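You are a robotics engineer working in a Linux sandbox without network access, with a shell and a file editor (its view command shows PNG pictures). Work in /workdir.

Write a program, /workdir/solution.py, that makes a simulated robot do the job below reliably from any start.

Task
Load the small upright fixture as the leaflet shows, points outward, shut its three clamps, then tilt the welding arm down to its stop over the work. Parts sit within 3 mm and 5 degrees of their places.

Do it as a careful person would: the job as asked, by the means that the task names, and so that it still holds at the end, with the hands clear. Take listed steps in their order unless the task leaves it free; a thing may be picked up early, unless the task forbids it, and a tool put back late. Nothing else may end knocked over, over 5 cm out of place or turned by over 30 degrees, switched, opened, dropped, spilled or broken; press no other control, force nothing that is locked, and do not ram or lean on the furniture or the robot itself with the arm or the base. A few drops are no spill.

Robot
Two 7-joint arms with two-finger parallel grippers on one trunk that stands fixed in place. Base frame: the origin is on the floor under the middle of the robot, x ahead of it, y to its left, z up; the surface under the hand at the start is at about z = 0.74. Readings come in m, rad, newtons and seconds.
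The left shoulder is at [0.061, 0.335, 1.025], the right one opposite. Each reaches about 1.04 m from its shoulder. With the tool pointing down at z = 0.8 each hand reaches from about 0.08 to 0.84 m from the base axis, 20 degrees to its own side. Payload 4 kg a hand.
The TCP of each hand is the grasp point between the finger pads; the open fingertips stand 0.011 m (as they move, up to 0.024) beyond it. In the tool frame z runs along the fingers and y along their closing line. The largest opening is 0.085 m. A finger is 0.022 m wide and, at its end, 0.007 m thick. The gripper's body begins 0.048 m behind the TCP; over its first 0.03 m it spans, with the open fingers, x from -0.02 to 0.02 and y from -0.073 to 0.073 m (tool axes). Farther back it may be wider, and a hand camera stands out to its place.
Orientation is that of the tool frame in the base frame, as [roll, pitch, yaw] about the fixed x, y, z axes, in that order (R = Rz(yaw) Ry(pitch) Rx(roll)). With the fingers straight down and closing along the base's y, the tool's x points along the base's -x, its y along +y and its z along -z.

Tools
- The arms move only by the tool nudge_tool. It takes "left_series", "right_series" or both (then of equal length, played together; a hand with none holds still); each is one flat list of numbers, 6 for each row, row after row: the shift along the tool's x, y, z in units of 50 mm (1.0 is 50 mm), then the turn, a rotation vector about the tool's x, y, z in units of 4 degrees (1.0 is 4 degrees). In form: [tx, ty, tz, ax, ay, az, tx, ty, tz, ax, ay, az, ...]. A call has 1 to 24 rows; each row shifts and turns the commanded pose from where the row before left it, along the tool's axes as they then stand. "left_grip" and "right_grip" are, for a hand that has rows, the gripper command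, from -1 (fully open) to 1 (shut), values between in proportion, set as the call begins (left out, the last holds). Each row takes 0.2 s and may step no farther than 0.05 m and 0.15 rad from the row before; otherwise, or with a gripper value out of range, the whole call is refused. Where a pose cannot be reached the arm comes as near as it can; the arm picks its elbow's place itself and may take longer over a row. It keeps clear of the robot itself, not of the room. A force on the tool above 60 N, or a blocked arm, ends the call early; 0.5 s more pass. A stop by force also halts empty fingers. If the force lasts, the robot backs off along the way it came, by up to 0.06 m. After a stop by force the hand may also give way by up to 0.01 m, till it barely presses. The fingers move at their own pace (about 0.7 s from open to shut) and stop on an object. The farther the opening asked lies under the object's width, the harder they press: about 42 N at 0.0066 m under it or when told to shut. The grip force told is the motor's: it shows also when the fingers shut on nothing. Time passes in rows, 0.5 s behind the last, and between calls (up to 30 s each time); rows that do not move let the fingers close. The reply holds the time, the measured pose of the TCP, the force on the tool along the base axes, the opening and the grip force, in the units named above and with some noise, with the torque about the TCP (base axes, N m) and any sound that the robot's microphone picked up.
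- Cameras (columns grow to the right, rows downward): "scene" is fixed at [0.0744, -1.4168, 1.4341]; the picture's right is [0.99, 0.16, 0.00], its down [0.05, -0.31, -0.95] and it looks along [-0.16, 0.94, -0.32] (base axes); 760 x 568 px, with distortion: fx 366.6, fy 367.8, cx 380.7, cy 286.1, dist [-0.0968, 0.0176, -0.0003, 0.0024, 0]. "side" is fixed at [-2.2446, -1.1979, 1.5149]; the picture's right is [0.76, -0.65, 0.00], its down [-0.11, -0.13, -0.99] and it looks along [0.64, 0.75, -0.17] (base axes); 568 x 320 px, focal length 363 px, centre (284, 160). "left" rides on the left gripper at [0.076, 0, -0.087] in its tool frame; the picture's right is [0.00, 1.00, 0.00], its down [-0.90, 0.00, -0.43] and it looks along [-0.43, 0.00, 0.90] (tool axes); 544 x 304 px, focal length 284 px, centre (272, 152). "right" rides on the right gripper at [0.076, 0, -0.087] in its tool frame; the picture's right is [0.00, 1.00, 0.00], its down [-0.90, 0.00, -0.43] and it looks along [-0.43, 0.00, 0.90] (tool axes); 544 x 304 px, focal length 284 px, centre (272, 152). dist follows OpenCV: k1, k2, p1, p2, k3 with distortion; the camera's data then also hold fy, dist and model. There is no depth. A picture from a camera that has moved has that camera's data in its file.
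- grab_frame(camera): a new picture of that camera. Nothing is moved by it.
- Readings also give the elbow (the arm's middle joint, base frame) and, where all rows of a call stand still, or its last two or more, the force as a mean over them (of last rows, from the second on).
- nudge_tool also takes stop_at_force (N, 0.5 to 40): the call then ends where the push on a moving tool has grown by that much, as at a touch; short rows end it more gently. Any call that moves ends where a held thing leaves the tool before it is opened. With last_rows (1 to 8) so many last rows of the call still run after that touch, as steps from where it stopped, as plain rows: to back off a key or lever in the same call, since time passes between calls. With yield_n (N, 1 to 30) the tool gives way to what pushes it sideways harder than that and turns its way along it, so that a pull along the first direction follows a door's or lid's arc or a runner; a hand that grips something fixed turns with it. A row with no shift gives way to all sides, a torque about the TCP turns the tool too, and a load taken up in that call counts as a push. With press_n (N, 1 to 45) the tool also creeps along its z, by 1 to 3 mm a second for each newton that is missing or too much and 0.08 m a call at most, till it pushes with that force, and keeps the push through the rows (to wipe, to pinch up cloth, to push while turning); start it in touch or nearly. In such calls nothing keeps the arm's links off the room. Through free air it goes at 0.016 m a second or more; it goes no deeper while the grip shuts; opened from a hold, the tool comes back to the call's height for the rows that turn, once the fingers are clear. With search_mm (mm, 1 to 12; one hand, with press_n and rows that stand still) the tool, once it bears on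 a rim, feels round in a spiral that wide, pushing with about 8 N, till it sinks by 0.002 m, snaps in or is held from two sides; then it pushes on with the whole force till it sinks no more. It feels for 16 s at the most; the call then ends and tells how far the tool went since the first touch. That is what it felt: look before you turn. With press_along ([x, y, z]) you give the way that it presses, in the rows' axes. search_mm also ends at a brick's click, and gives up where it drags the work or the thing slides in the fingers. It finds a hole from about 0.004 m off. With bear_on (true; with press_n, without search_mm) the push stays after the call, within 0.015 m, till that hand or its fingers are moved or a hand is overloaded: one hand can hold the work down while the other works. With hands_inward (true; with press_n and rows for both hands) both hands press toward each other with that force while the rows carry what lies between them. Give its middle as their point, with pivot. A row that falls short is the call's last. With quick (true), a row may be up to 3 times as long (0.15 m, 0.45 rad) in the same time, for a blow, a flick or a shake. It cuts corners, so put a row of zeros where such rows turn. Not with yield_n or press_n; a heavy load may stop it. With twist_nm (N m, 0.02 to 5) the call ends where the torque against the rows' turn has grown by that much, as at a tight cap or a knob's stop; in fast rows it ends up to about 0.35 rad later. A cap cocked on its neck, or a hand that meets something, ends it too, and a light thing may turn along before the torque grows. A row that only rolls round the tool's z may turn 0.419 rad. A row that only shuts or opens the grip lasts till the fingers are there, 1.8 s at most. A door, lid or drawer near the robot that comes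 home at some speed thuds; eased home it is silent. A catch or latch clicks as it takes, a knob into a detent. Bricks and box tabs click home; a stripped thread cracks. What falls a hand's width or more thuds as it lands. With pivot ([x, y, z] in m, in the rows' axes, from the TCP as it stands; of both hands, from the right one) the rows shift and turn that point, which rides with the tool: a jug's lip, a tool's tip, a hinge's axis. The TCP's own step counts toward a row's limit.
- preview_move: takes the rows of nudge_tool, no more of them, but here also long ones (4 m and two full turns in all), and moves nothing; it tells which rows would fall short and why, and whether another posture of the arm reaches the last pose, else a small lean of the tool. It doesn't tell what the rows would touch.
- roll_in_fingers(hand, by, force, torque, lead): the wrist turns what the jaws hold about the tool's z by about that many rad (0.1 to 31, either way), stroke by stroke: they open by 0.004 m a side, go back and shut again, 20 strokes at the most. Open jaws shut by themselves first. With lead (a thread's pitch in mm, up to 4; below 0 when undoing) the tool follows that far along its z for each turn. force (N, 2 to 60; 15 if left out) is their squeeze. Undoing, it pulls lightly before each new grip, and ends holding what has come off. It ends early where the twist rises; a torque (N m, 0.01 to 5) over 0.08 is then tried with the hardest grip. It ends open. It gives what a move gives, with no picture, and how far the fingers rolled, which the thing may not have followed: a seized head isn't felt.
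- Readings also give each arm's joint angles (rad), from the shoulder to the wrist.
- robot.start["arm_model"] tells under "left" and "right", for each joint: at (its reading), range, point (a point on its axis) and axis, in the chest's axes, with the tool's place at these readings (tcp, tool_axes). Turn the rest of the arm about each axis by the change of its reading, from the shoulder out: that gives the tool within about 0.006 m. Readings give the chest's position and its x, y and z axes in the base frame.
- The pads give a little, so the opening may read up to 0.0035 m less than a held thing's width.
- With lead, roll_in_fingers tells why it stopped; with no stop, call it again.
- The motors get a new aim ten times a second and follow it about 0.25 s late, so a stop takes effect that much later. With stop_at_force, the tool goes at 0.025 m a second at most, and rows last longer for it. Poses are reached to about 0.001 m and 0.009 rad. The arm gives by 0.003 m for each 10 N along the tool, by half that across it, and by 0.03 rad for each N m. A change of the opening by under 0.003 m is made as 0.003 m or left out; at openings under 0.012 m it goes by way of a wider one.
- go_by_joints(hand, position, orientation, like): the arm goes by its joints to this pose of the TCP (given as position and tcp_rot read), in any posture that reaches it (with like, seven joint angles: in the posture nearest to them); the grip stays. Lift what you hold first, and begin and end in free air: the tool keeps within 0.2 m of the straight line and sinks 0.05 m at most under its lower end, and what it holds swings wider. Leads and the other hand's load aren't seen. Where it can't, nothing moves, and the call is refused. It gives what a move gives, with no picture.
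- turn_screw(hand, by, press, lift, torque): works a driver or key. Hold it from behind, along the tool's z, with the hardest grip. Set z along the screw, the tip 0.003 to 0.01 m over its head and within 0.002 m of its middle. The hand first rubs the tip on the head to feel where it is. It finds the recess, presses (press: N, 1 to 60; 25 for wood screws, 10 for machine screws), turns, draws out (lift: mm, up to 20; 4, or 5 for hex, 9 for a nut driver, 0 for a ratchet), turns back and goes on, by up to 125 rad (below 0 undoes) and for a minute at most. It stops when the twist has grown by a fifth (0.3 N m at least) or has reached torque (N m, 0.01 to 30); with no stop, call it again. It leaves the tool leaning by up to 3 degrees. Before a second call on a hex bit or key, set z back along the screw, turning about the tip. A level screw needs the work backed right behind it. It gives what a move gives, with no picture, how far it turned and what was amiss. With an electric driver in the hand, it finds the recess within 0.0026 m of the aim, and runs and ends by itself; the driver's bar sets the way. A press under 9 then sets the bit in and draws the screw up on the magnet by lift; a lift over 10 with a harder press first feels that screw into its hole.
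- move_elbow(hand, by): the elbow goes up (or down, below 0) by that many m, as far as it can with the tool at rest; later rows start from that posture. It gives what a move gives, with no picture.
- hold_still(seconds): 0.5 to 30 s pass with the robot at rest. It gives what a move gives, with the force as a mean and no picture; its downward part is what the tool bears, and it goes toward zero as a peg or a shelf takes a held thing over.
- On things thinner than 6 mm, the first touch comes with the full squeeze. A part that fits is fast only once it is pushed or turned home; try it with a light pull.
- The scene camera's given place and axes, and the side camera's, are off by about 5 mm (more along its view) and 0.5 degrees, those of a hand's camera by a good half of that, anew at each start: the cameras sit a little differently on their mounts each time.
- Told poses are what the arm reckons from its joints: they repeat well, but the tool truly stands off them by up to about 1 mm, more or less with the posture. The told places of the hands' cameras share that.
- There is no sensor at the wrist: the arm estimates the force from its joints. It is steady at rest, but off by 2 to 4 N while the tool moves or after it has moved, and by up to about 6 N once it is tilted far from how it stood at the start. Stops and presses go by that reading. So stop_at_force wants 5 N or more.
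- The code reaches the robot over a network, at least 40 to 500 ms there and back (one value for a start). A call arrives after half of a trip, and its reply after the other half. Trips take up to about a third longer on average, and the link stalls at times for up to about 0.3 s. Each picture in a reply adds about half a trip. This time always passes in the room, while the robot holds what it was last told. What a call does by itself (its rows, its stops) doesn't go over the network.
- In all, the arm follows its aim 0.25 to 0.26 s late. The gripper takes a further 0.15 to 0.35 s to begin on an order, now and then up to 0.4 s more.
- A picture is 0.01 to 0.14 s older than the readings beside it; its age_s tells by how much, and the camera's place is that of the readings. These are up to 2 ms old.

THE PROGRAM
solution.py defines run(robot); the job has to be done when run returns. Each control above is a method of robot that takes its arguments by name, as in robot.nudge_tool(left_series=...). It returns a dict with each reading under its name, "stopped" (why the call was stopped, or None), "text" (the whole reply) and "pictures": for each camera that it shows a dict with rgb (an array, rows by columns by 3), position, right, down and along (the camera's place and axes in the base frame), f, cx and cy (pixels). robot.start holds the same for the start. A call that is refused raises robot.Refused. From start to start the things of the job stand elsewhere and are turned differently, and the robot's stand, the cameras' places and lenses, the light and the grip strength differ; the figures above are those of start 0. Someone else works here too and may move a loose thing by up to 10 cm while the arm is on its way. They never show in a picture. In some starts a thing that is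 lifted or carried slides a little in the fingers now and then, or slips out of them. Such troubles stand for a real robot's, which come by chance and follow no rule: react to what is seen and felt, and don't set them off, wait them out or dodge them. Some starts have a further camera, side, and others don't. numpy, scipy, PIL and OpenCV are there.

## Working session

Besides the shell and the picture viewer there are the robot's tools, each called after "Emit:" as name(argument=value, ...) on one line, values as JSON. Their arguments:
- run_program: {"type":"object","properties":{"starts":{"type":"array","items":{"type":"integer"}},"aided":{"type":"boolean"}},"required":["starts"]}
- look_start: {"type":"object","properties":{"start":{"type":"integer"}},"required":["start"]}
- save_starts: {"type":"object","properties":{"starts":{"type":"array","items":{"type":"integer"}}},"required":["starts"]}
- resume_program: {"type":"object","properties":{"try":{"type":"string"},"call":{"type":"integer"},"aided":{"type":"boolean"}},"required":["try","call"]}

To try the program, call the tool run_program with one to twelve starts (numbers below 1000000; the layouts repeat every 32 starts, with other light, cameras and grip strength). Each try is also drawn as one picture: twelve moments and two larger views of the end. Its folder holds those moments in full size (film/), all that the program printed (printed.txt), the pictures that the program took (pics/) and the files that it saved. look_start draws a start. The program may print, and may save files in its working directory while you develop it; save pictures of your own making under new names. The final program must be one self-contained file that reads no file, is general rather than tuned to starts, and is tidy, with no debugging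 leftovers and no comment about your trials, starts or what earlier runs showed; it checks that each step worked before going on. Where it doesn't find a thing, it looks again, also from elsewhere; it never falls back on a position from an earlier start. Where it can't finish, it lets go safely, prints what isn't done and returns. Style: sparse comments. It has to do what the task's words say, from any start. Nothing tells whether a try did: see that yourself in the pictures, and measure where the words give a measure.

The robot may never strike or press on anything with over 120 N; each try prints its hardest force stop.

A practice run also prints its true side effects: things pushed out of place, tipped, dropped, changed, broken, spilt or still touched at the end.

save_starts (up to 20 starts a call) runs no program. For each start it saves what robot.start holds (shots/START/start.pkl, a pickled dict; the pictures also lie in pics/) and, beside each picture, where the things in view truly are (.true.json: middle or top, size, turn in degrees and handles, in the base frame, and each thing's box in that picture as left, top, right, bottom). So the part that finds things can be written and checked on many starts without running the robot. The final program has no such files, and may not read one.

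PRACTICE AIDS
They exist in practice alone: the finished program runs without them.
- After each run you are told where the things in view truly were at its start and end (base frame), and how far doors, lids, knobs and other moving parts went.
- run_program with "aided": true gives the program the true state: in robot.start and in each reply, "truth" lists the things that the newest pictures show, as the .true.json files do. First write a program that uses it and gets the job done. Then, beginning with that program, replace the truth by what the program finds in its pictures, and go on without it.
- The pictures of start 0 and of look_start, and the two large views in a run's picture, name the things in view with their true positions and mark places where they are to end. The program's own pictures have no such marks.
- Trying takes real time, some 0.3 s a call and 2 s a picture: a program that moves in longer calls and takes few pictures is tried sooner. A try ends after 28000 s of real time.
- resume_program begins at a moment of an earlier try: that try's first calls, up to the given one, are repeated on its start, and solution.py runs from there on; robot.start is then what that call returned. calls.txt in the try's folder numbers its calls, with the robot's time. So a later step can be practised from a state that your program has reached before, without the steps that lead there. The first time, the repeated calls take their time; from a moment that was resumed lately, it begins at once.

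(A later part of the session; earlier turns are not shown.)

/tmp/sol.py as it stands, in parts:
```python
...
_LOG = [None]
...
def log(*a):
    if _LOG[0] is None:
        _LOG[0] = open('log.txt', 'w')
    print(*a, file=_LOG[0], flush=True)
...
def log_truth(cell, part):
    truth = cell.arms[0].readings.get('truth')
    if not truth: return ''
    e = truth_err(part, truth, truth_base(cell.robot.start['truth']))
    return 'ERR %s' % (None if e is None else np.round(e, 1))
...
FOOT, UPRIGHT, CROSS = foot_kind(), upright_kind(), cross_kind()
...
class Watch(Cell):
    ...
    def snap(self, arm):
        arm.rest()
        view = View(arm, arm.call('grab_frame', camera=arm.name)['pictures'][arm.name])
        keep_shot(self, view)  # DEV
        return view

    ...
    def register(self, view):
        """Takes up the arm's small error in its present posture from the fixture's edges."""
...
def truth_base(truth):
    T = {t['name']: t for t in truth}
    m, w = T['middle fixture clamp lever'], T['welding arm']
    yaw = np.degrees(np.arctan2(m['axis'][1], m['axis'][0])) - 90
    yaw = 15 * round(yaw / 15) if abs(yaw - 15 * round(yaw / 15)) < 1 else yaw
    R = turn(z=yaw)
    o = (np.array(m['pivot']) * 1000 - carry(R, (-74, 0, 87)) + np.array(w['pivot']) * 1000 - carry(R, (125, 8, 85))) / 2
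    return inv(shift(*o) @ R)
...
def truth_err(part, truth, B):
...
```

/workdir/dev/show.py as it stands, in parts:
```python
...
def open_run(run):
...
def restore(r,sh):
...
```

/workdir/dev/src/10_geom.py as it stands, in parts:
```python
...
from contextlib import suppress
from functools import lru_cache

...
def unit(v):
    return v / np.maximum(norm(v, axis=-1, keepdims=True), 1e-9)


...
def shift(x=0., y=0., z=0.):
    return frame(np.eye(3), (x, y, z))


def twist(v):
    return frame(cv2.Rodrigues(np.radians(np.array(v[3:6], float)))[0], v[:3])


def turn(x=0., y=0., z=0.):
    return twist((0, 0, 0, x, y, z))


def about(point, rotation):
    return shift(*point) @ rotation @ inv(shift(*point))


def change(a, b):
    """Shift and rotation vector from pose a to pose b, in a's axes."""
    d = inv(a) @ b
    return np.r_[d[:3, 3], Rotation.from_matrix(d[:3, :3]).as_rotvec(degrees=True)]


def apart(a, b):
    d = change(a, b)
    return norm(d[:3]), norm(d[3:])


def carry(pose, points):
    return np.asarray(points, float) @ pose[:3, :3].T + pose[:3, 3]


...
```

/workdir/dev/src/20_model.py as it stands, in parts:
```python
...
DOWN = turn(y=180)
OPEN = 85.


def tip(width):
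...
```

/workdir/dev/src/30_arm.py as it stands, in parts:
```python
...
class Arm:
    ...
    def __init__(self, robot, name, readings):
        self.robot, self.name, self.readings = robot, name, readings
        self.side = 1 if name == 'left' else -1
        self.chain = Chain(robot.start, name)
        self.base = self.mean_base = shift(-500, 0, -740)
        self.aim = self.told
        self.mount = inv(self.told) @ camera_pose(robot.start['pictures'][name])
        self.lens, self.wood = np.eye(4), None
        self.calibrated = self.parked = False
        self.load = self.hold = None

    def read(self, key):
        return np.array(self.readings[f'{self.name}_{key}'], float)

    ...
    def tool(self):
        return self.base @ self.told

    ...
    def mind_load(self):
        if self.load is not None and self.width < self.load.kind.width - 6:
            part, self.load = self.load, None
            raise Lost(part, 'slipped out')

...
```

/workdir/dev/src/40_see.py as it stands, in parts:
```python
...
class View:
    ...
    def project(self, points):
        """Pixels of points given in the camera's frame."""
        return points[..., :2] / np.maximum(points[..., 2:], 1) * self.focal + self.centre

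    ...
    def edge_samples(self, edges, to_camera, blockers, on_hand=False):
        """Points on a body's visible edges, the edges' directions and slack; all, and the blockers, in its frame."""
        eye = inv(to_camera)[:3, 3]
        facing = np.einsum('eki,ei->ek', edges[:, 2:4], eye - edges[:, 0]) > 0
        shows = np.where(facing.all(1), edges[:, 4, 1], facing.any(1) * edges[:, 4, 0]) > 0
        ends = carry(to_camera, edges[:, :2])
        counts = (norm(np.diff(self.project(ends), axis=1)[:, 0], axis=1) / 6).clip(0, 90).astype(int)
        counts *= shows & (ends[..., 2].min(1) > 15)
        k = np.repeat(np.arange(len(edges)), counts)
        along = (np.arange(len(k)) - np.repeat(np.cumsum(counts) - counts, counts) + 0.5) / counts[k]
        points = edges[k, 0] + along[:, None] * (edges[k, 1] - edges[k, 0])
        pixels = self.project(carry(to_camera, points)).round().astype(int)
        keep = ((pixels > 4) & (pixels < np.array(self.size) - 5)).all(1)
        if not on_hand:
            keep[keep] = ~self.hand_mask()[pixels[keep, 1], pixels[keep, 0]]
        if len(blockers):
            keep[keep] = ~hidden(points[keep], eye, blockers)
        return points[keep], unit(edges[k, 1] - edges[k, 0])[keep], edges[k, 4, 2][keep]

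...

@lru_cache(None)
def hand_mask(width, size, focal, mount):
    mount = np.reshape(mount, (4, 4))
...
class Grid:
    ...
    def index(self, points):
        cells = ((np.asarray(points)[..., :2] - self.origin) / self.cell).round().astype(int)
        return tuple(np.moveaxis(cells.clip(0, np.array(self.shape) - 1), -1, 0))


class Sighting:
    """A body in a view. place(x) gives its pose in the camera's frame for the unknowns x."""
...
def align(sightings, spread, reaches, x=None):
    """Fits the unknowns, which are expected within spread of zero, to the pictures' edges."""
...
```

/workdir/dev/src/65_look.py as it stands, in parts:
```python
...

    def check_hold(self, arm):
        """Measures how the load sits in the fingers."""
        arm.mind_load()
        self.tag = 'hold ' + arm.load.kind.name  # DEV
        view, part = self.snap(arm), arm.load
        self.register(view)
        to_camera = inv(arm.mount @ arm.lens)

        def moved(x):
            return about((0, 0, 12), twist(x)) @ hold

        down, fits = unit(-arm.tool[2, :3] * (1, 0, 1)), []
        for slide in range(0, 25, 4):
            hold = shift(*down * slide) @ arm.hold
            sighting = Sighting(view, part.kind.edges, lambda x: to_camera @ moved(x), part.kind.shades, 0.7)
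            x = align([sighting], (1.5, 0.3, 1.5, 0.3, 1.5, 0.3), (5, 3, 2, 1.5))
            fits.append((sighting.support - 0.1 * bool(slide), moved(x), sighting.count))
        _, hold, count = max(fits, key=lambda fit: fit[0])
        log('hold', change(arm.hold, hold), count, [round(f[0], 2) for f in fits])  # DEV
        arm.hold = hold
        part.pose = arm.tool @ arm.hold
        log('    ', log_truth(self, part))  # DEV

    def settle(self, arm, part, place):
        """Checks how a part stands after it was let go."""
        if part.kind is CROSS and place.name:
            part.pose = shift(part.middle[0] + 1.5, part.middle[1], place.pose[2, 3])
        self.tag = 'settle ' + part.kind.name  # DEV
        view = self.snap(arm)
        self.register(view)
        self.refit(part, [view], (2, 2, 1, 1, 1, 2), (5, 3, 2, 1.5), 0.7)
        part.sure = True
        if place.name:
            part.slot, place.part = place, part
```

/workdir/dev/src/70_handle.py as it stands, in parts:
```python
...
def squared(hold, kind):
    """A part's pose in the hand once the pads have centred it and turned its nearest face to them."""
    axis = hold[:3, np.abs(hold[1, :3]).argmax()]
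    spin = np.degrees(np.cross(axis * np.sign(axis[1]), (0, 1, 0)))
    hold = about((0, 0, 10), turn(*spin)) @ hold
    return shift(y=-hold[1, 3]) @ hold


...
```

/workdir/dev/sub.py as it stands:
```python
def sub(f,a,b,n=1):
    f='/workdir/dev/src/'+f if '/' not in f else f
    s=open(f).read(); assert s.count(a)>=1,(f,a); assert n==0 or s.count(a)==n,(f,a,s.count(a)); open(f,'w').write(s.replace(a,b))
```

View /tmp/a.png

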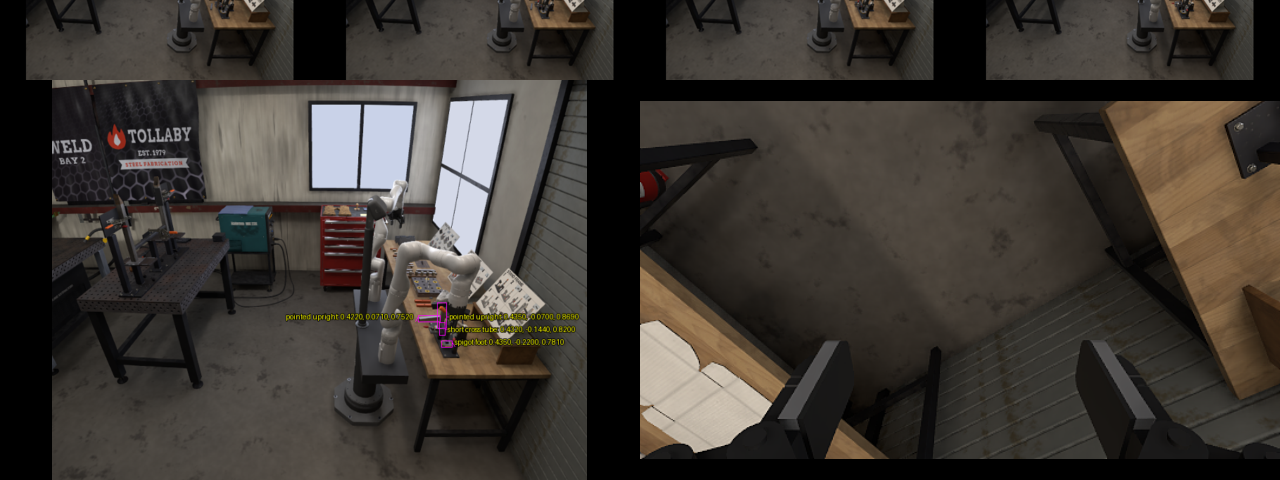

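```bash
cd /workdir; python - <<'E'
import sys; sys.path.insert(0,'dev')
from sub import sub
sub('10_geom.py','from functools import lru_cache','from functools import cached_property, lru_cache')
sub('40_see.py','''        facing = np.einsum('eki,ei->ek', edges[:, 2:4], eye - edges[:, 0]) > 0
        shows = np.where(facing.all(1), edges[:, 4, 1], facing.any(1) * edges[:, 4, 0]) > 0
''','')
sub('40_see.py','counts *= shows & (ends','counts *= showing(edges, eye) & (ends')
sub('40_see.py','''@lru_cache(None)
def hand_mask(''','''    @cached_property
    def edge_maps(self):
        """For eight directions, how near each pixel is to a clear edge across that direction."""
        smooth = cv2.GaussianBlur(self.channels, (0, 0), 0.7) * np.float32((0.7, 1, 1))
        du, dv = (cv2.Sobel(smooth, -1, *order, scale=1 / 8) for order in ((1, 0), (0, 1)))
        ways = [(np.cos(a), np.sin(a)) for a in np.arange(8) * np.pi / 8]
        slopes, maps = [norm(du * c + dv * s, axis=2).astype(np.float32) for c, s in ways], []
        for slope, (c, s) in zip(slopes, ways):
            beside = [cv2.warpAffine(slope, np.array([[1, 0, k * c], [0, 1, k * s]]), self.size) for k in (-1, 1)]
            ridge = ((slope - 1.8) / 3.5).clip(0, 1) * (slope >= np.maximum(*beside)) * (slope > 0.9 * np.max(slopes, 0))
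            maps.append(np.max([cv2.dilate(ridge, cv2.getStructuringElement(cv2.MORPH_ELLIPSE, (n, n))) * weight
                                for n, weight in ((3, 1), (5, 0.8), (7, 0.5), (9, 0.25))], 0))
        return np.array(maps)

    def scan(self, edges, poses, usable):
        """For many poses of a body in the camera's frame: the weight of its edges that the picture bears out, and of all."""
        counts = np.clip(norm(edges[:, 0] - edges[:, 1], axis=1) // 7, 0, 8).astype(int)
        k, points = spread_over(edges, counts)
        ahead, weights = points + unit(edges[k, 1] - edges[k, 0]), 1 / (1 + 2 * edges[k, 4, 2] ** 2)
        sums = []
        for batch in np.array_split(poses, 1 + len(poses) // 2000):
            eyes = -np.einsum('nji,nj->ni', batch[:, :3, :3], batch[:, :3, 3])
            n, p = np.nonzero(showing(edges, eyes[:, None])[:, k])
            pixels, next_to = (self.project((q @ batch[:, :3, :3].transpose(0, 2, 1))[n, p] + batch[n, :3, 3])
                               for q in (points, ahead))
            u, v = pixels.round().clip(0, np.array(self.size) - 1).astype(int).T
            weight = weights[p] * usable[v, u] * (np.abs(pixels - self.centre) < self.centre - 3).all(1)
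            way = (np.arctan2(*(next_to - pixels).T[::-1]) * 8 / np.pi + 4).round().astype(int) % 8
            sums.append([np.bincount(n, w, len(batch)) for w in (weight * self.edge_maps[way, v, u], weight)])
        return np.concatenate(sums, 1)


def showing(edges, eye):
    facing = (edges[:, 2:4] * (eye - edges[:, 0])[..., None, :]).sum(-1) > 0
    return np.where(facing.all(-1), edges[:, 4, 1], facing.any(-1) * edges[:, 4, 0]) > 0


def spread_over(edges, counts):
    """So many points along each edge, and the edge of each."""
    k = np.repeat(np.arange(len(edges)), counts)
    along = (np.arange(len(k)) - np.repeat(np.cumsum(counts) - counts, counts) + 0.5) / counts[k]
    return k, edges[k, 0] + along[:, None] * (edges[k, 1] - edges[k, 0])


def leaders(poses, scores, points, count, distance=4.):
    """The best scored poses that differ in where they put some points."""
    order, best = np.argsort(-scores)[:4000], []
    places = points @ poses[order, :3, :3].transpose(0, 2, 1) + poses[order, None, :3, 3]
    while len(order) and len(best) < count:
        best.append(poses[order[0]])
        far = norm(places - places[0], axis=2).max(1) > distance
        order, places = order[far], places[far]
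    return best


@lru_cache(None)
def hand_mask(''')
sub('40_see.py','''

    @cached_property''','''
    @cached_property''')
sub('40_see.py','''        k = np.repeat(np.arange(len(edges)), counts)
        along = (np.arange(len(k)) - np.repeat(np.cumsum(counts) - counts, counts) + 0.5) / counts[k]
        points = edges[k, 0] + along[:, None] * (edges[k, 1] - edges[k, 0])
        pixels''','''        k, points = spread_over(edges, counts)
        pixels''')
s=open('dev/src/65_look.py').read()
a=s.index('    def check_hold'); b=s.index('    def settle')
s=s[:a]+'''    def check_hold(self, arm):
        """Measures how the load sits in the fingers."""
        arm.mind_load()
        self.tag = 'hold ' + arm.load.kind.name  # DEV
        view = self.snap(arm)
        self.register(view)
        before = arm.hold  # DEV
        arm.hold, arm.down = self.fit_hold(arm, view), -arm.tool[2, :3]
        arm.load.pose = arm.tool @ arm.hold
        log('hold', (carry(arm.hold @ inv(before), PADS) - PADS), change(before, arm.hold)[3:], log_truth(self, arm.load))  # DEV

    def fit_hold(self, arm, view):
        kind, to_camera = arm.load.kind, inv(arm.mount @ arm.lens)

        def fitted(hold):
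            sighting = Sighting(view, kind.edges, lambda x: to_camera @ about(PADS, twist(x)) @ hold, kind.shades, 0.7)
            x = align([sighting], (1.5, 0.3, 1.5, 0.3, 1.5, 0.3), (4, 3, 2, 1.5))
            return sighting.support * min(1, sighting.count / 12), about(PADS, twist(x)) @ hold

        fits = [fitted(arm.hold)]
        if fits[0][0] < 0.85:
            downs = unit(np.array([arm.down, -arm.tool[2, :3], arm.down - arm.tool[2, :3]]) * (1, 0, 1))
            moves = list(itertools.product(downs, np.arange(0, 31, 1.5), np.arange(-30, 31, 2)))
            holds = np.array([shift(*down * slide) @ about(PADS, turn(y=pivot)) for down, slide, pivot in moves]) @ arm.hold
            borne, whole = view.scan(kind.edges, to_camera @ holds, ~view.hand_mask())
            odds = np.array([slide + abs(pivot) for _, slide, pivot in moves]) / 250
            for hold in leaders(holds, borne / (whole + 2) - odds, kind.points, 8, 3):
                edges, hold = fitted(hold)
                fits.append((edges - 0.06 - sum(apart(inv(arm.hold) @ shift(*PADS), inv(hold) @ shift(*PADS))) / 150, hold))
        log('   fits', [round(f[0], 2) for f in fits])  # DEV
        return max(fits, key=lambda fit: fit[0])[1]

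'''+s[b:]
open('dev/src/65_look.py','w').write(s)
sub('20_model.py','OPEN = 85.\n','OPEN = 85.\nPADS = np.array([0., 0, 13])\n')
sub('30_arm.py','self.load = self.hold = None','self.load = self.hold = self.down = None')
sub('70_handle.py','hold = about((0, 0, 10), turn(*spin))','hold = about(PADS, turn(*spin))')
E
cat > dev/thold.py <<'E'
import sys; sys.path.insert(0,'/workdir/dev')
from show import *
import io
sol._LOG[0]=open('/dev/null','w')
def load_cases(runs):
  for run in runs:
    r,shots=open_run(run); B=truth_base(r.start['truth']); hold=None; n=0
    for k,sh in enumerate(shots):
        if not sh['tag'].startswith('hold'): hold=None; continue
        j,arm,v=restore(r,sh); j.register(v)
        if hold is None: hold=sh['hold']; down=-arm.tool[2,:3]; n=0
        n+=1
        if n>4: continue
        arm.hold=hold; arm.down=down; buf=io.StringIO(); sol._LOG[0]=buf; t=time.time(); h=j.fit_hold(arm,v); t=time.time()-t; sol._LOG[0]=open('/dev/null','w')
        arm.load.pose=arm.tool@h; e=truth_err(arm.load,sh['truth'],B); P=arm.load.pose
        tilt=np.degrees(np.arccos(np.clip(P[2,2],-1,1))) if arm.load.kind is not CROSS else np.degrees(np.arcsin(abs(P[2,1])))
        row=[]
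        for d,pv in TESTS:
            arm.hold=inv(shift(*unit(-arm.tool[2,:3]*(1,0,1))*d)@about(PADS,turn(y=pv)))@h; h2=j.fit_hold(arm,v)
            row.append(norm(carry(h2,arm.load.kind.points)-carry(h,arm.load.kind.points),axis=1).max())
        print(run[-7:],k,sh['tag'][5:10],'side' if arm.load.kind is UPRIGHT and abs(h[2,2])<0.7 else '    ','moved',(carry(h@inv(hold),PADS)-PADS).round(1),'err',e[:3].round(1),'tilt %.0f/%.0f'%(tilt,e[4]),buf.getvalue().strip()[5:24],'|',np.round(row,0),flush=True)
        hold=h; down=-arm.tool[2,:3]
TESTS=[(3,0),(6,2),(11,-3),(18,0),(4,10)]
if __name__=='__main__': load_cases(sys.argv[1:])
E
python dev/thold.py runs/009_start17 runs/010_start* | cut -c1-170
```

```text
start17 6 foot      moved [0.7 0.  1. ] err [ 1.8  0.4 -1.5] tilt 0/0 [1.0] | [1. 0. 3. 0. 5.]
start17 7 foot      moved [-0.  -0.  -0.1] err [ 1.1  1.  -1.1] tilt 0/1 [1.0] | [1. 1. 2. 0. 0.]
start17 8 foot      moved [ 0.5 -0.  -0.7] err [ 1.8  0.3 -0.7] tilt 0/0 [1.0] | [1. 1. 1. 0. 0.]
start17 12 foot      moved [7.9 0.1 6.2] err [-0.2  0.6  0.4] tilt 1/0 [0.18, 0.49, 0.31,  | [1. 3. 3. 1. 5.]
start12 6 foot      moved [-0.5 -0.   1.1] err [ 0.3 -0.5 -1.6] tilt 0/0 [1.0] | [1. 1. 1. 0. 1.]
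start12 7 foot      moved [0.3 0.  0. ] err [ 0.5  1.  -1.7] tilt 21/20 [0.97] | [2. 0. 1. 0. 0.]
start12 8 foot      moved [-0.2 -0.1  0. ] err [ 0.5  0.1 -2.5] tilt 0/1 [1.0] | [1. 1. 1. 0. 0.]
start12 9 foot      moved [ 0.4  0.  -0.6] err [ 0.9  0.6 -1.6] tilt 0/0 [1.0] | [1. 0. 2. 1. 2.]
start12 13 foot      moved [-0.   0.   1.3] err [ 0.4 -0.1 -0.8] tilt 1/0 [1.0] | [1. 0. 1. 0. 0.]
start12 14 foot      moved [ 0.2 -0.1 -0.4] err [ 0.6  0.7 -1.1] tilt 19/19 [0.92] | [1. 0. 1. 0. 1.]
start12 15 foot      moved [-0.1 -0.1  0.1] err [ 0.8  1.  -1.2] tilt 0/0 [1.0] | [2. 0. 0. 0. 0.]
start12 16 foot      moved [ 0.3  0.  -0.4] err [ 1.5  0.7 -0.8] tilt 0/0 [1.0] | [1. 1. 0. 1. 1.]
start12 24 uprig side moved [-0.9  0.   1.6] err [-0.9  0.1 -2.5] tilt 88/90 [0.9] | [ 3.  9. 10. 33. 17.]
start12 25 uprig side moved [ 0.6 -0.1 -1. ] err [ 1.  -0.8 -1.7] tilt 3/1 [0.79, 0.75, 0.72,  | [ 4.  6. 10. 18. 13.]
start12 29 uprig      moved [-0.1  0.  -1.2] err [1.2 0.6 0.4] tilt 0/0 [0.9] | [ 1.  1. 13. 17.  1.]
start12 30 uprig      moved [ 0.2  0.  -0.2] err [ 0.   0.4 -0.6] tilt 1/1 [0.95] | [ 1.  1. 13. 17.  1.]
start12 31 uprig      moved [ 0.3 -0.  -0.3] err [ 1.3  0.  -0.7] tilt 1/1 [0.95] | [ 1.  2. 13. 18.  2.]
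start12 35 uprig side moved [-0.1  0.1  0.3] err [-0.3  0.4 -0.8] tilt 90/90 [0.94] | [ 8.  8.  8.  0. 17.]
start12 38 uprig side moved [-0.   0.1  0.2] err [ 1.7  0.1 -2.3] tilt 92/90 [0.79, 0.61, 0.6, 0 | [ 4.  4. 12. 19.  9.]
start12 39 uprig side moved [ 0.1 -0.2 -0.4] err [ 1.7 -1.2  0.9] tilt 0/2 [0.8, 0.81, 0.82, 0 | [ 3.  7. 12. 18. 14.]
start12 43 uprig      moved [0.2 0.  2.4] err [ 1.   0.5 -0.8] tilt 0/0 [0.72, 0.87, 0.87,  | [ 0.  0.  2. 18.  0.]
start12 44 uprig      moved [ 0.1  0.1 -0.2] err [0.1 0.6 0.2] tilt 1/0 [0.95] | [ 0.  0.  1. 18.  1.]
start12 45 uprig      moved [0.  0.1 0. ] err [ 0.7  0.1 -0.4] tilt 1/1 [0.91] | [ 1.  1.  1. 19.  1.]
start12 46 uprig      moved [ 0.  0. -0.] err [-0.3  0.3 -0. ] tilt 2/2 [0.93] | [ 1.  1.  1. 18.  1.]
start15 6 foot      moved [0.3 0.  0.8] err [-0.7 -1.  -1.4] tilt 0/0 [1.0] | [1. 1. 3. 1. 8.]
start15 7 foot      moved [-0.  0.  0.] err [ 0.5 -1.5 -1.7] tilt 0/0 [1.0] | [1. 0. 3. 0. 0.]
start15 8 foot      moved [ 0.6 -0.  -1. ] err [ 0.9 -0.5 -1.4] tilt 1/0 [1.0] | [1. 4. 1. 1. 1.]
start15 12 foot      moved [ 0.6 -0.   0.5] err [-0.9 -0.6 -1.8] tilt 0/0 [1.0] | [1. 1. 1. 1. 0.]
start15 13 foot      moved [ 0.2  0.  -0.3] err [ 0.4 -1.2 -0.9] tilt 0/0 [1.0] | [1. 1. 1. 1. 1.]
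start15 14 foot      moved [ 0.3 -0.  -0.4] err [ 0.7 -1.2 -1.5] tilt 0/0 [1.0] | [1. 0. 4. 1. 0.]
start15 21 uprig side moved [ 1.9  0.  -0.4] err [ 0.8 -0.2 -1. ] tilt 90/90 [0.77, 0.71, 0.74,  | [ 3.  7.  2.  0. 35.]
start15 22 uprig side moved [ 0.1 -0.  -0.7] err [ 0.4 -1.2 -0.1] tilt 2/2 [0.94] | [0. 0. 0. 1. 0.]
start15 26 uprig      moved [ 0.4 -0.1 -2.5] err [-0.3  4.  -2.6] tilt 0/0 [0.82, 0.65, 0.64,  | [ 4.  4. 15. 18.  3.]
start15 27 uprig      moved [ 1.2 -0.  -1. ] err [ 1.9 -0.3 -1.1] tilt 1/1 [0.9] | [ 1.  3.  2. 17.  2.]
start15 28 uprig      moved [ 0.5  0.  -0.5] err [ 1.5 -0.2 -0.9] tilt 1/1 [0.93] | [ 3.  3.  2. 18.  3.]
start15 29 uprig      moved [ 0.2  0.  -0.2] err [ 0.8 -0.2 -0.9] tilt 1/0 [0.94] | [ 2.  2. 13. 17.  2.]
start15 46 cross      moved [-0.7 -0.1 -0.3] err [-0.4 -0.4  0.2] tilt 0/0 [0.85, 0.61, 0.6, 0 | [ 1.  1.  1.  3. 30.]
start15 47 cross      moved [-0.4 -0.1  1.3] err [ 1.  -0.3 -1.2] tilt 1/22 [0.75, 0.66, 0.65,  | [ 4.  9.  3.  5. 17.]
start15 48 cross      moved [ 0.  -0.1 -0.2] err [ 0.7 -0.2 -1. ] tilt 2/22 [0.84, 0.73, 0.56,  | [4. 8. 1. 1. 0.]
_start3 6 foot      moved [-0.5  0.   1.4] err [ 0.8 -0.5 -1.4] tilt 1/0 [1.0] | [1. 1. 4. 1. 8.]
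_start3 7 foot      moved [-0.4  0.   0.5] err [ 1.5 -0.6 -1.8] tilt 0/0 [1.0] | [2. 4. 4. 0. 8.]
_start3 8 foot      moved [ 0.4 -0.  -0.7] err [ 1.7  0.2 -1.5] tilt 1/0 [1.0] | [1. 1. 1. 0. 1.]
_start3 12 foot      moved [-7.8 -0.1  9.2] err [-1.1 -0.2 -9.7] tilt 19/0 [0.08, 0.46, 0.53,  | [3. 2. 1. 2. 1.]
_start3 13 foot      moved [ 0.2 -0.1  0.1] err [-4.6  1.1 -8.6] tilt 1/20 [0.87] | [ 3.  7. 12. 19.  1.]
_start3 14 foot      moved [ 0.3 -0.   0.1] err [-1.2  1.5 -7.7] tilt 19/1 [0.76, 0.7, 0.75, 0 | [ 3.  2.  2. 17.  1.]
_start3 15 foot      moved [-1.9  0.   2.5] err [ -0.3   1.  -10.6] tilt 20/0 [0.77, 0.7, 0.74, 0 | [3. 7. 4. 1. 1.]
_start5 6 foot      moved [-0.7 -0.   0.9] err [ 2.1  0.5 -2.3] tilt 1/0 [1.0] | [1. 4. 1. 0. 0.]
_start5 7 foot      moved [-4.6 -0.   4.9] err [ 0.4  0.7 -0.9] tilt 2/2 [0.6, 0.65, 0.88, 0 | [2. 2. 2. 2. 1.]
_start5 8 foot      moved [ 0.9 -0.  -1.2] err [-0.2  0.   0.2] tilt 2/2 [1.0] | [2. 1. 1. 1. 1.]
_start5 12 foot      moved [-0.5 -0.1  0.3] err [1.1 0.3 0.4] tilt 0/0 [0.97] | [1. 1. 0. 1. 1.]
_start5 13 foot      moved [-1.5 -0.   1.2] err [ 0.5 -0.6 -0.1] tilt 25/23 [0.59, 0.77, 0.52,  | [1. 1. 2. 1. 0.]
_start5 14 foot      moved [-0.5  0.   0.6] err [ 0.3 -0.8 -0.9] tilt 3/3 [1.0] | [1. 1. 1. 0. 1.]
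_start5 15 foot      moved [-0.  -0.  -0.5] err [ 0.5 -0.5 -1.3] tilt 2/1 [1.0] | [2. 1. 2. 1. 2.]
_start5 19 uprig side moved [-0.2  0.2  0.6] err [-0.4  0.4  1.4] tilt 90/90 [1.0] | [ 1.  1.  5. 19. 17.]
_start5 20 uprig side moved [ 0.2 -0.1 -1. ] err [-0.1  2.1  0.3] tilt 2/5 [0.79, 0.72, 0.72,  | [ 3.  7. 13. 18. 14.]
_start5 24 uprig      moved [-1.8 -0.  -0.1] err [1.  0.4 0.9] tilt 0/0 [0.94] | [ 1.  1.  1. 18.  1.]
_start5 25 uprig      moved [-0.2 -0.   0.1] err [-0.7 -1.5  0.8] tilt 1/1 [0.95] | [ 0.  0.  0. 16.  1.]
_start5 26 uprig      moved [-0.1 -0.   0.1] err [-0.7 -1.3  1.2] tilt 2/2 [0.89] | [ 1.  1.  0. 18.  1.]
_start5 31 uprig side moved [-0.3  0.2  0.5] err [-0.9  0.2 -0.6] tilt 89/90 [1.0] | [ 1.  8.  9.  1. 17.]
_start5 32 uprig side moved [-0.5 -0.1  0.9] err [ 0.4 -2.4 -1.3] tilt 1/2 [0.94] | [ 3.  7. 12. 18. 17.]
_start5 36 uprig      moved [-1.2  0.1 -0.4] err [ 0.8 -0.4  1.3] tilt 0/0 [0.97] | [ 1.  1.  1. 17.  2.]
_start5 37 uprig      moved [-0.2  0.1  0.2] err [ 0.3 -0.1  0.2] tilt 2/2 [0.93] | [ 1.  1.  1. 18.  1.]
_start5 38 uprig      moved [ 0.1 -0.1 -0. ] err [-0.3 -0.7  0.2] tilt 2/2 [0.84, 0.78, 0.77,  | [ 1.  1.  1. 18.  0.]
_start5 39 uprig      moved [-0.3  0.1  0.3] err [-0.1  0.   0.1] tilt 1/1 [0.93] | [ 0.  0.  0. 18.  1.]
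```

```bash
cd /workdir; wc -l dev/src/*.py dev/*.py; cat dev/src/10_geom.py dev/src/20_model.py dev/src/25_parts.py
```

```text
   157 dev/src/10_geom.py
    94 dev/src/20_model.py
    85 dev/src/25_parts.py
   194 dev/src/30_arm.py
   224 dev/src/40_see.py
   222 dev/src/50_plan.py
   152 dev/src/60_watch.py
   173 dev/src/65_look.py
   262 dev/src/70_handle.py
   122 dev/src/80_job.py
    35 dev/base0.py
    99 dev/base1.py
    15 dev/build.py
    25 dev/carve.py
    86 dev/fake.py
    49 dev/fingfit.py
   104 dev/fit0.py
    22 dev/fixfit.py
    38 dev/hook.py
    44 dev/kin0.py
     8 dev/lay.py
    13 dev/loads.py
    15 dev/mont.py
    28 dev/off.py
    23 dev/partfit.py
    11 dev/shots.py
    37 dev/show.py
     3 dev/sub.py
    12 dev/t1.py
    32 dev/t2.py
    49 dev/t3.py
    15 dev/t4.py
    22 dev/t5.py
    16 dev/t6.py
     9 dev/t7.py
    14 dev/t8.py
    14 dev/tcal.py
     8 dev/tend.py
    24 dev/thold.py
    13 dev/tpad.py
    18 dev/tpad2.py
    21 dev/tri.py
    21 dev/truthutil.py
    35 dev/ttube.py
    18 dev/ttube2.py
    17 dev/ttube3.py
    11 dev/zoom.py
  2709 total
"""Loads the upright fixture, shuts its clamps and tilts the welding arm down.

Lengths are in mm, angles in degrees, poses are 4 x 4 matrices. The world frame is the fixture's:
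origin on the bench between the nests, x toward the welding arm, y to the left, z up.
"""
import heapq
import itertools
from collections import namedtuple
from contextlib import suppress
from functools import cached_property, lru_cache

import cv2
import numpy as np
from numpy.linalg import inv, norm
from scipy.spatial import ConvexHull
from scipy.spatial.transform import Rotation


class Setback(Exception):
    """A step did not work out; the job goes on from what a new look shows."""


class Lost(Setback):
    """A part is not where it was thought to be."""

    def __init__(self, part, how='is not where it was'):
        super().__init__(f'the {part.kind.name} {how}')
        self.part = part


class NoWay(Setback):
    """No motion was found for a step; nothing has been touched."""


# ---------------------------------------------------------------- geometry

CORNERS = np.array(list(itertools.product((-1., 1.), repeat=3)))


def unit(v):
    return v / np.maximum(norm(v, axis=-1, keepdims=True), 1e-9)


def frame(axes, origin=(0, 0, 0)):
    pose = np.eye(4)
    pose[:3, :3], pose[:3, 3] = axes, origin
    return pose


def shift(x=0., y=0., z=0.):
    return frame(np.eye(3), (x, y, z))


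def twist(v):
    return frame(cv2.Rodrigues(np.radians(np.array(v[3:6], float)))[0], v[:3])


def turn(x=0., y=0., z=0.):
    return twist((0, 0, 0, x, y, z))


def about(point, rotation):
    return shift(*point) @ rotation @ inv(shift(*point))


def change(a, b):
    """Shift and rotation vector from pose a to pose b, in a's axes."""
    d = inv(a) @ b
    return np.r_[d[:3, 3], Rotation.from_matrix(d[:3, :3]).as_rotvec(degrees=True)]


def apart(a, b):
    d = change(a, b)
    return norm(d[:3]), norm(d[3:])


def carry(pose, points):
    return np.asarray(points, float) @ pose[:3, :3].T + pose[:3, 3]


def dense(path, step, angle):
    """The poses along a path, at most step and angle apart."""
    poses = [path[0]]
    for a, b in zip(path, path[1:]):
        d = change(a, b)
        n = max(1, int(np.ceil(max(norm(d[:3]) / step, norm(d[3:]) / angle) - 1e-6)))
        poses += [a @ twist(d * k / n) for k in range(1, n + 1)]
    return np.array(poses)


def straightened(path):
    """A path without the poses at which it just goes on as before."""
    bends = [b for a, b, c in zip(path, path[1:], path[2:]) if norm(change(a, b) - change(b, c)) > 0.01]
    return path[:1] + bends + path[1:][-1:]


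def box(x0, x1, y0, y1, z0, z1):
    """A box is the matrix that maps the cube CORNERS onto it."""
    low, high = np.array([x0, y0, z0]), np.array([x1, y1, z1])
    return frame(np.diag(np.abs(high - low) / 2), (low + high) / 2)


def rod(a, b, wide, thick=None):
    a, b = np.asarray(a, float), np.asarray(b, float)
    side = unit(np.cross(b - a, (1, 1e-4, 1e-3)))
    rods = np.zeros(a.shape[:-1] + (4, 4))
    rods[..., :3, :] = np.stack([np.cross(side, unit(b - a)) * wide, side * (thick or wide),
                                 (b - a) / 2, (a + b) / 2], -1)
    rods[..., 3, 3] = 1
    return rods


def gaps(boxes, others, reach):
    """For each row of boxes, its least separation from the others, capped at reach."""
    flat = boxes.reshape(-1, 4, 4)
    size, other_size = np.abs(flat[:, :3, :3]).sum(2) + reach, np.abs(others[:, :3, :3]).sum(2)
    near = np.ones((len(flat), len(others)), bool)
    for k in range(3):
        near &= np.abs(flat[:, k, 3, None] - others[:, k, 3]) < size[:, k, None] + other_size[:, k]
    i, j = np.nonzero(near)
    a, b = flat[i, :3, :3], others[j, :3, :3]
    u, v = unit(a.transpose(0, 2, 1)), unit(b.transpose(0, 2, 1))
    axes = unit(np.concatenate([u, v, np.cross(u[:, :, None], v[:, None]).reshape(-1, 9, 3) + 1e-7], 1))
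    between = np.abs(axes @ (flat[i, :3, 3:] - others[j, :3, 3:]))[..., 0]
    least = np.full(len(flat), float(reach))
    np.minimum.at(least, i, (between - np.abs(axes @ a).sum(2) - np.abs(axes @ b).sum(2)).max(1))
    return least.reshape(len(boxes), -1).min(1)


def hidden(points, eye, boxes, skin=0.8):
    """Which points the boxes, shrunk by skin, hide from the eye."""
    to_cube = inv(boxes)
    start = np.einsum('bij,pj->pbi', to_cube[:, :3, :3], points) + to_cube[:, :3, 3]
    ray = to_cube[:, :3, :3] @ eye + to_cube[:, :3, 3] - start + 1e-9
    half = np.maximum(1 - skin / norm(boxes[:, :3, :3], axis=1), 0.2)
    a, b = (-half - start) / ray, (half - start) / ray
    return (np.minimum(a, b).max(2).clip(0, None) < np.maximum(a, b).min(2).clip(None, 1)).any(1)


def edges_of(vertices):
    """A convex solid's edges: two ends, two face normals, and (shows as an outline, shows as a crease, slack)."""
    vertices = np.array(vertices, float)
    hull = ConvexHull(vertices)
    normals = hull.equations[:, :3]
    return np.array([[*vertices[np.intersect1d(hull.simplices[i], hull.simplices[j])], normals[i], normals[j],
                      (1, normals[i] @ normals[j] < 0.5, 0)]
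                     for i in range(len(normals)) for j in hull.neighbors[i]
                     if j < i and normals[i] @ normals[j] < 0.999])


def line_edges(corners, normal, slack=0.):
    """The edges along a run of corners, which show from the side that the normal points to."""
    return np.array([[a, b, normal, normal, (0, 1, slack)] for a, b in zip(corners, corners[1:])], float)


def box_edges(boxes):
    return np.concatenate([edges_of(carry(b, CORNERS)) for b in boxes])
# ---------------------------------------------------------------- the hand

DOWN = turn(y=180)
OPEN = 85.
PADS = np.array([0., 0, 13])


def tip(width):
    """How far the fingertips stand beyond the TCP at an opening."""
    return 23.9 - 0.93 * (56.94 - np.sqrt(57.15 ** 2 - (width / 2 - 4.9) ** 2))


@lru_cache(None)
def hand_boxes(width):
    t, h, k = tip(width), width / 2, width / OPEN
    finger = [box(-11, 11, h, h + 7.5, t - 38, t), box(-11, 11, h, h + 14, t - 38, t - 6),
              box(-14, 14, h, h + 22, t - 55, t - 38), rod((0, h + 8, t - 45), (0, 13, -80), 20, 6),
              rod((0, h + 17 + 6 * k, t - 48), (0, 55 + 11 * k, -66 - 20 * k), 14, 8)]
    body = [box(-20, 20, -44, 44, -100, -48), box(-52, -30, -19, 19, -117, -80),
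            box(35, 66, -6, 6, -122, -98), rod((73.1, 0, -86), (84.8, 0, -106.8), 13.5, 15),
            box(35, 73, -46, 46, -160, -134), box(-25, 25, -55, 55, -195, -155)]
    wrist = [turn(z=a) @ box(-41, 41, -17, 17, -300, -92) for a in (0, 45, 90, 135)]
    return np.array(finger + [turn(z=180) @ b for b in finger] + body + wrist)


PAD_EDGES = np.concatenate([line_edges(np.multiply(corners, (1, side, 1)), (1, 0, -1)) for side in (1, -1) for corners in (
    [(11, 44.25, -25.9), (11, 49.5, -25.9), (11, 49.5, 8.3), (11, 44.25, 8.3), (11, 44.25, -25.9)],
    [(9.3, 42.5, 10.8), (-10.5, 42.5, 10.8), (-10.5, 42.5, -20)])])


# ---------------------------------------------------------------- the fixture

MIRROR = np.diag([1., -1, 1, 1])
NEST_Y, NEST_Z = 75.2, 29.8


def both(boxes):
    return list(boxes) + [MIRROR @ b for b in boxes]


BARS = both([shift(y=NEST_Y) @ turn(z=a) @ box(26.2, 32.2, -18, 18, NEST_Z, 33.2) for a in (0, 90, 180, 270)])
STOPS = both([box(9, 18.9, 57.3, 62.35, 124.5, 178.8)]) + [box(8.4, 18.3, -27.9, 27.9, 69, 84.5)]
PLATES = both([box(-32, 32, NEST_Y - 32, NEST_Y + 32, 25, NEST_Z), box(13.6, 19, 57.4, 167.7, 124.5, 178.4),
               box(19.9, 40.7, 125.2, 145.05, 6.7, 178.3)]) + [
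    box(-39.7, 54.9, -169.9, 169.9, 0, 6.7), box(-89.6, 19, -27.5, 27.5, 64, 69),
    box(56, 155.3, -30.1, 54.8, 0, 5.9)]
FITTINGS = both([box(-8, 14, 114, 158, 143, 161), box(10, 14, 114, 130, 136, 168), box(-4, 6, 99, 114, 147, 157),
                 box(-12, 12, NEST_Y - 12, NEST_Y + 12, 6.7, 25)]) + [
    box(-84, -41, -9, 9, 69, 92), box(-56, -41, -16, 16, 69, 73), box(-41, -23.5, -5, 5, 77, 87), box(-46, -20, -12, 12, 6.7, 64),
    box(105, 145, -14, 44, 5.9, 102)]
FIXTURE = np.array(BARS + STOPS + PLATES + FITTINGS)
FIXTURE_EDGES = box_edges(BARS + STOPS + PLATES)
BENCH = box(-900, 900, -1200, 1200, -100, 0)
BENCH_TOP = (-178, 420, -296, 470)
LEAFLETS = np.array([box(248, 600, -222, 222, 108, 147), rod((286, 0, 120), (480, 0, 386), 40, 222),
                     box(270, 900, 250, 1200, 0, 330), *both([box(245, 600, 194, 222, 0, 110)])])


def on_bench(points):
    return ((points[..., :2] > BENCH_TOP[::2]) & (points[..., :2] < BENCH_TOP[1::2])).all(-1)


class Lever:
    """A handle that swings about the z axis of its hinge; its x axis points to the grip when it is open."""

    def __init__(self, name, hinge, radius, travel, boxes):
        self.name, self.hinge, self.radius, self.travel = name, hinge, radius, travel
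        self.shape, self.angle = np.array(boxes), 0.

    def pose(self, angle):
        return self.hinge @ turn(z=angle)

    def grip(self, angle):
        return carry(self.pose(angle), (self.radius, 0, 0))

    def boxes(self):
        return self.pose(self.angle) @ self.shape


def clamp_levers():
    shape = [box(0, 30, -4.5, 4.5, -3.5, 3.5), box(29, 61, -5, 5, -5, 5), box(35, 55, -7, 7, -7, 7)]
    left = shift(-3.5, 148.5, 152) @ turn(z=201.7) @ turn(x=180)
    right = shift(-3.5, -148.5, 152) @ turn(z=158.3)
    middle = shift(-73.5, 0, 87) @ turn(x=90) @ turn(z=67.6)
    return [Lever(name + ' clamp', hinge, 45, 98, shape)
            for name, hinge in (('left', left), ('right', right), ('middle', middle))]


def welding_arm():
    hinge = shift(125, 8, 85) @ turn(x=90) @ turn(z=90)
    shape = [box(116, 134, -1, 17, 85, 245), box(108, 142, -9, 25, 236, 270), box(114, 136, -3, 19, 268, 317),
             rod((112, -1, 242), (52, -51, 188), 11), rod((135, 15, 250), (172, 38, 272), 11),
             rod((172, 40, 272), (150, 42, 90), 12)]
    return Lever('welding arm', hinge, 208, 50, inv(hinge) @ np.array(shape))
# ---------------------------------------------------------------- the parts

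class Kind:
    """A part's shape, its symmetries, the ways it can rest on the bench and the ways to take hold of it."""

    def __init__(self, name, width, solids, boxes, symmetries, rests, grasps, edges=None):
        self.name, self.width, self.solids = name, width, [np.array(s, float) for s in solids]
        self.edges = np.concatenate([edges_of(s) for s in solids]) if edges is None else edges
        self.points = np.concatenate(self.solids)
        self.middle = (self.points.min(0) + self.points.max(0)) / 2
        self.boxes, self.symmetries, self.rests = np.array(boxes), symmetries, rests
        self.shades = self.boxes[:len(solids) * (len(solids) > 1)]
        self.grasps = [(cost, pose @ shift(z=-tip(width))) for cost, pose in grasps]


class Part:
    def __init__(self, kind, pose):
        self.kind, self.pose, self.slot, self.sure = kind, pose, None, False

    @property
    def middle(self):
        return carry(self.pose, self.kind.middle)

    def boxes(self):
        return self.pose @ self.kind.boxes


def square(half, z):
    return [(a * half, b * half, z) for a in (-1, 1) for b in (-1, 1)]


def tube(half, bore, low, high, slope, placed=np.eye(4)):
    """The corners and the edges of a square tube with rounded corners whose upper end is cut at a slope."""
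    def at(x, y, upper):
        return carry(placed, (x, y, high + slope * y if upper else low))

    sides = [turn(z=a)[:2, :2] for a in (0, 90, 180, 270, 0)]
    solid = [at(*side @ (half, y * half), upper) for side in sides[:4] for y in (-0.81, 0.81) for upper in (0, 1)]
    edges = [edges_of(solid)]
    edges[0][:, 4, 2] = np.where(norm(edges[0][:, 0] - edges[0][:, 1], axis=1) > 50, 1.2, 0.25)
    for side, y in itertools.product(sides[:4], (-0.85, 0.85)):
        border = [at(*side @ (half - 0.2, y * half), upper) for upper in (0, 1)]
        edges.append(line_edges(border, placed[:3, :2] @ side[:, 0], 1.2))
    for upper, normal in enumerate(((0, 0, -1), (0, -slope, 1))):
        edges.append(line_edges([at(*side @ (bore, bore), upper) for side in sides], placed[:3, :3] @ normal, 0.25))
    return solid, np.concatenate(edges)


def corner_rise(lean):
    """How far the middle of a leaning fingertip stands above its lowest corner."""
    return 11 * abs(np.sin(np.radians(lean)))


def foot_kind():
    grasps = [(max(-lean, 2.5 * lean) / 100, shift(lean / 8, 0, 6.8 + corner_rise(lean)) @ turn(y=-lean) @ DOWN)
              for lean in (-50, -45, -40, -32, -22, -11, 0, 11, 22, 32, 40, 45, 50)]
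    return Kind('foot', 18.4, [square(25, 0) + square(25, 5), square(9.2, 5) + square(9.2, 18.7) + square(7, 22)],
                [box(-25, 25, -25, 25, 0, 5), box(-9.2, 9.2, -9.2, 9.2, 5, 22)],
                [turn(z=a) for a in (0, 90, 180, 270)], [np.eye(4)], grasps)


def upright_kind():
    solid, edges = tube(12.5, 9.3, 0, 171.3, 1)
    grasps = [(abs(lean) / 60, turn(z=a) @ shift(lean / 8 - 6, 0, 138) @ turn(y=-lean) @ DOWN)
              for a in (0, 180) for lean in (0, 12, 24)]
    for a, lean, z, flip in itertools.product((0, 90, 180, 270), (50, 62, 75, 90), (55, 80, 105, 130, 146), (0, 180)):
        grasps.append((abs(z - 105) / 60 + abs(lean - 62) / 80 + flip / 600, turn(z=a)
                       @ shift(10 - corner_rise(90 - lean), 0, z) @ turn(y=-lean) @ DOWN @ turn(z=flip)))
    lying = [turn(z=b) @ shift(-86, 0, 12.5) @ turn(y=90) @ turn(z=a) for a in (0, 180, 90, 270) for b in (0, 180)]
    return Kind('upright', 25, [solid], [box(-12.5, 12.5, -12.5, 12.5, 0, 160), box(-12.5, 12.5, -5, 12.5, 160, 173),
                                         box(-12.5, 12.5, 4, 12.5, 173, 185)], [np.eye(4)], lying, grasps, edges)


def cross_kind():
    solid, edges = tube(10, 7.7, -62, 62, 0, turn(x=90))
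    grasps = [(abs(y) / 100 + abs(lean) / 60 + (z > -5) * 0.2,
               shift(0, y, z + corner_rise(lean)) @ turn(x=lean) @ turn(z=90) @ DOWN)
              for y in (-50, -40, -32, -24, 0, 24, 36, 50) for lean in (-30, -15, -8, 0, 8, 15, 30) for z in (-7.5, -2)]
    return Kind('cross tube', 20, [solid], [box(-10, 10, -62, 62, -10, 10)],
                [turn(y=a) @ turn(z=b) for a in (0, 90, 180, 270) for b in (0, 180)],
                [shift(z=10) @ turn(z=90)], grasps, edges)


FOOT, UPRIGHT, CROSS = foot_kind(), upright_kind(), cross_kind()
```

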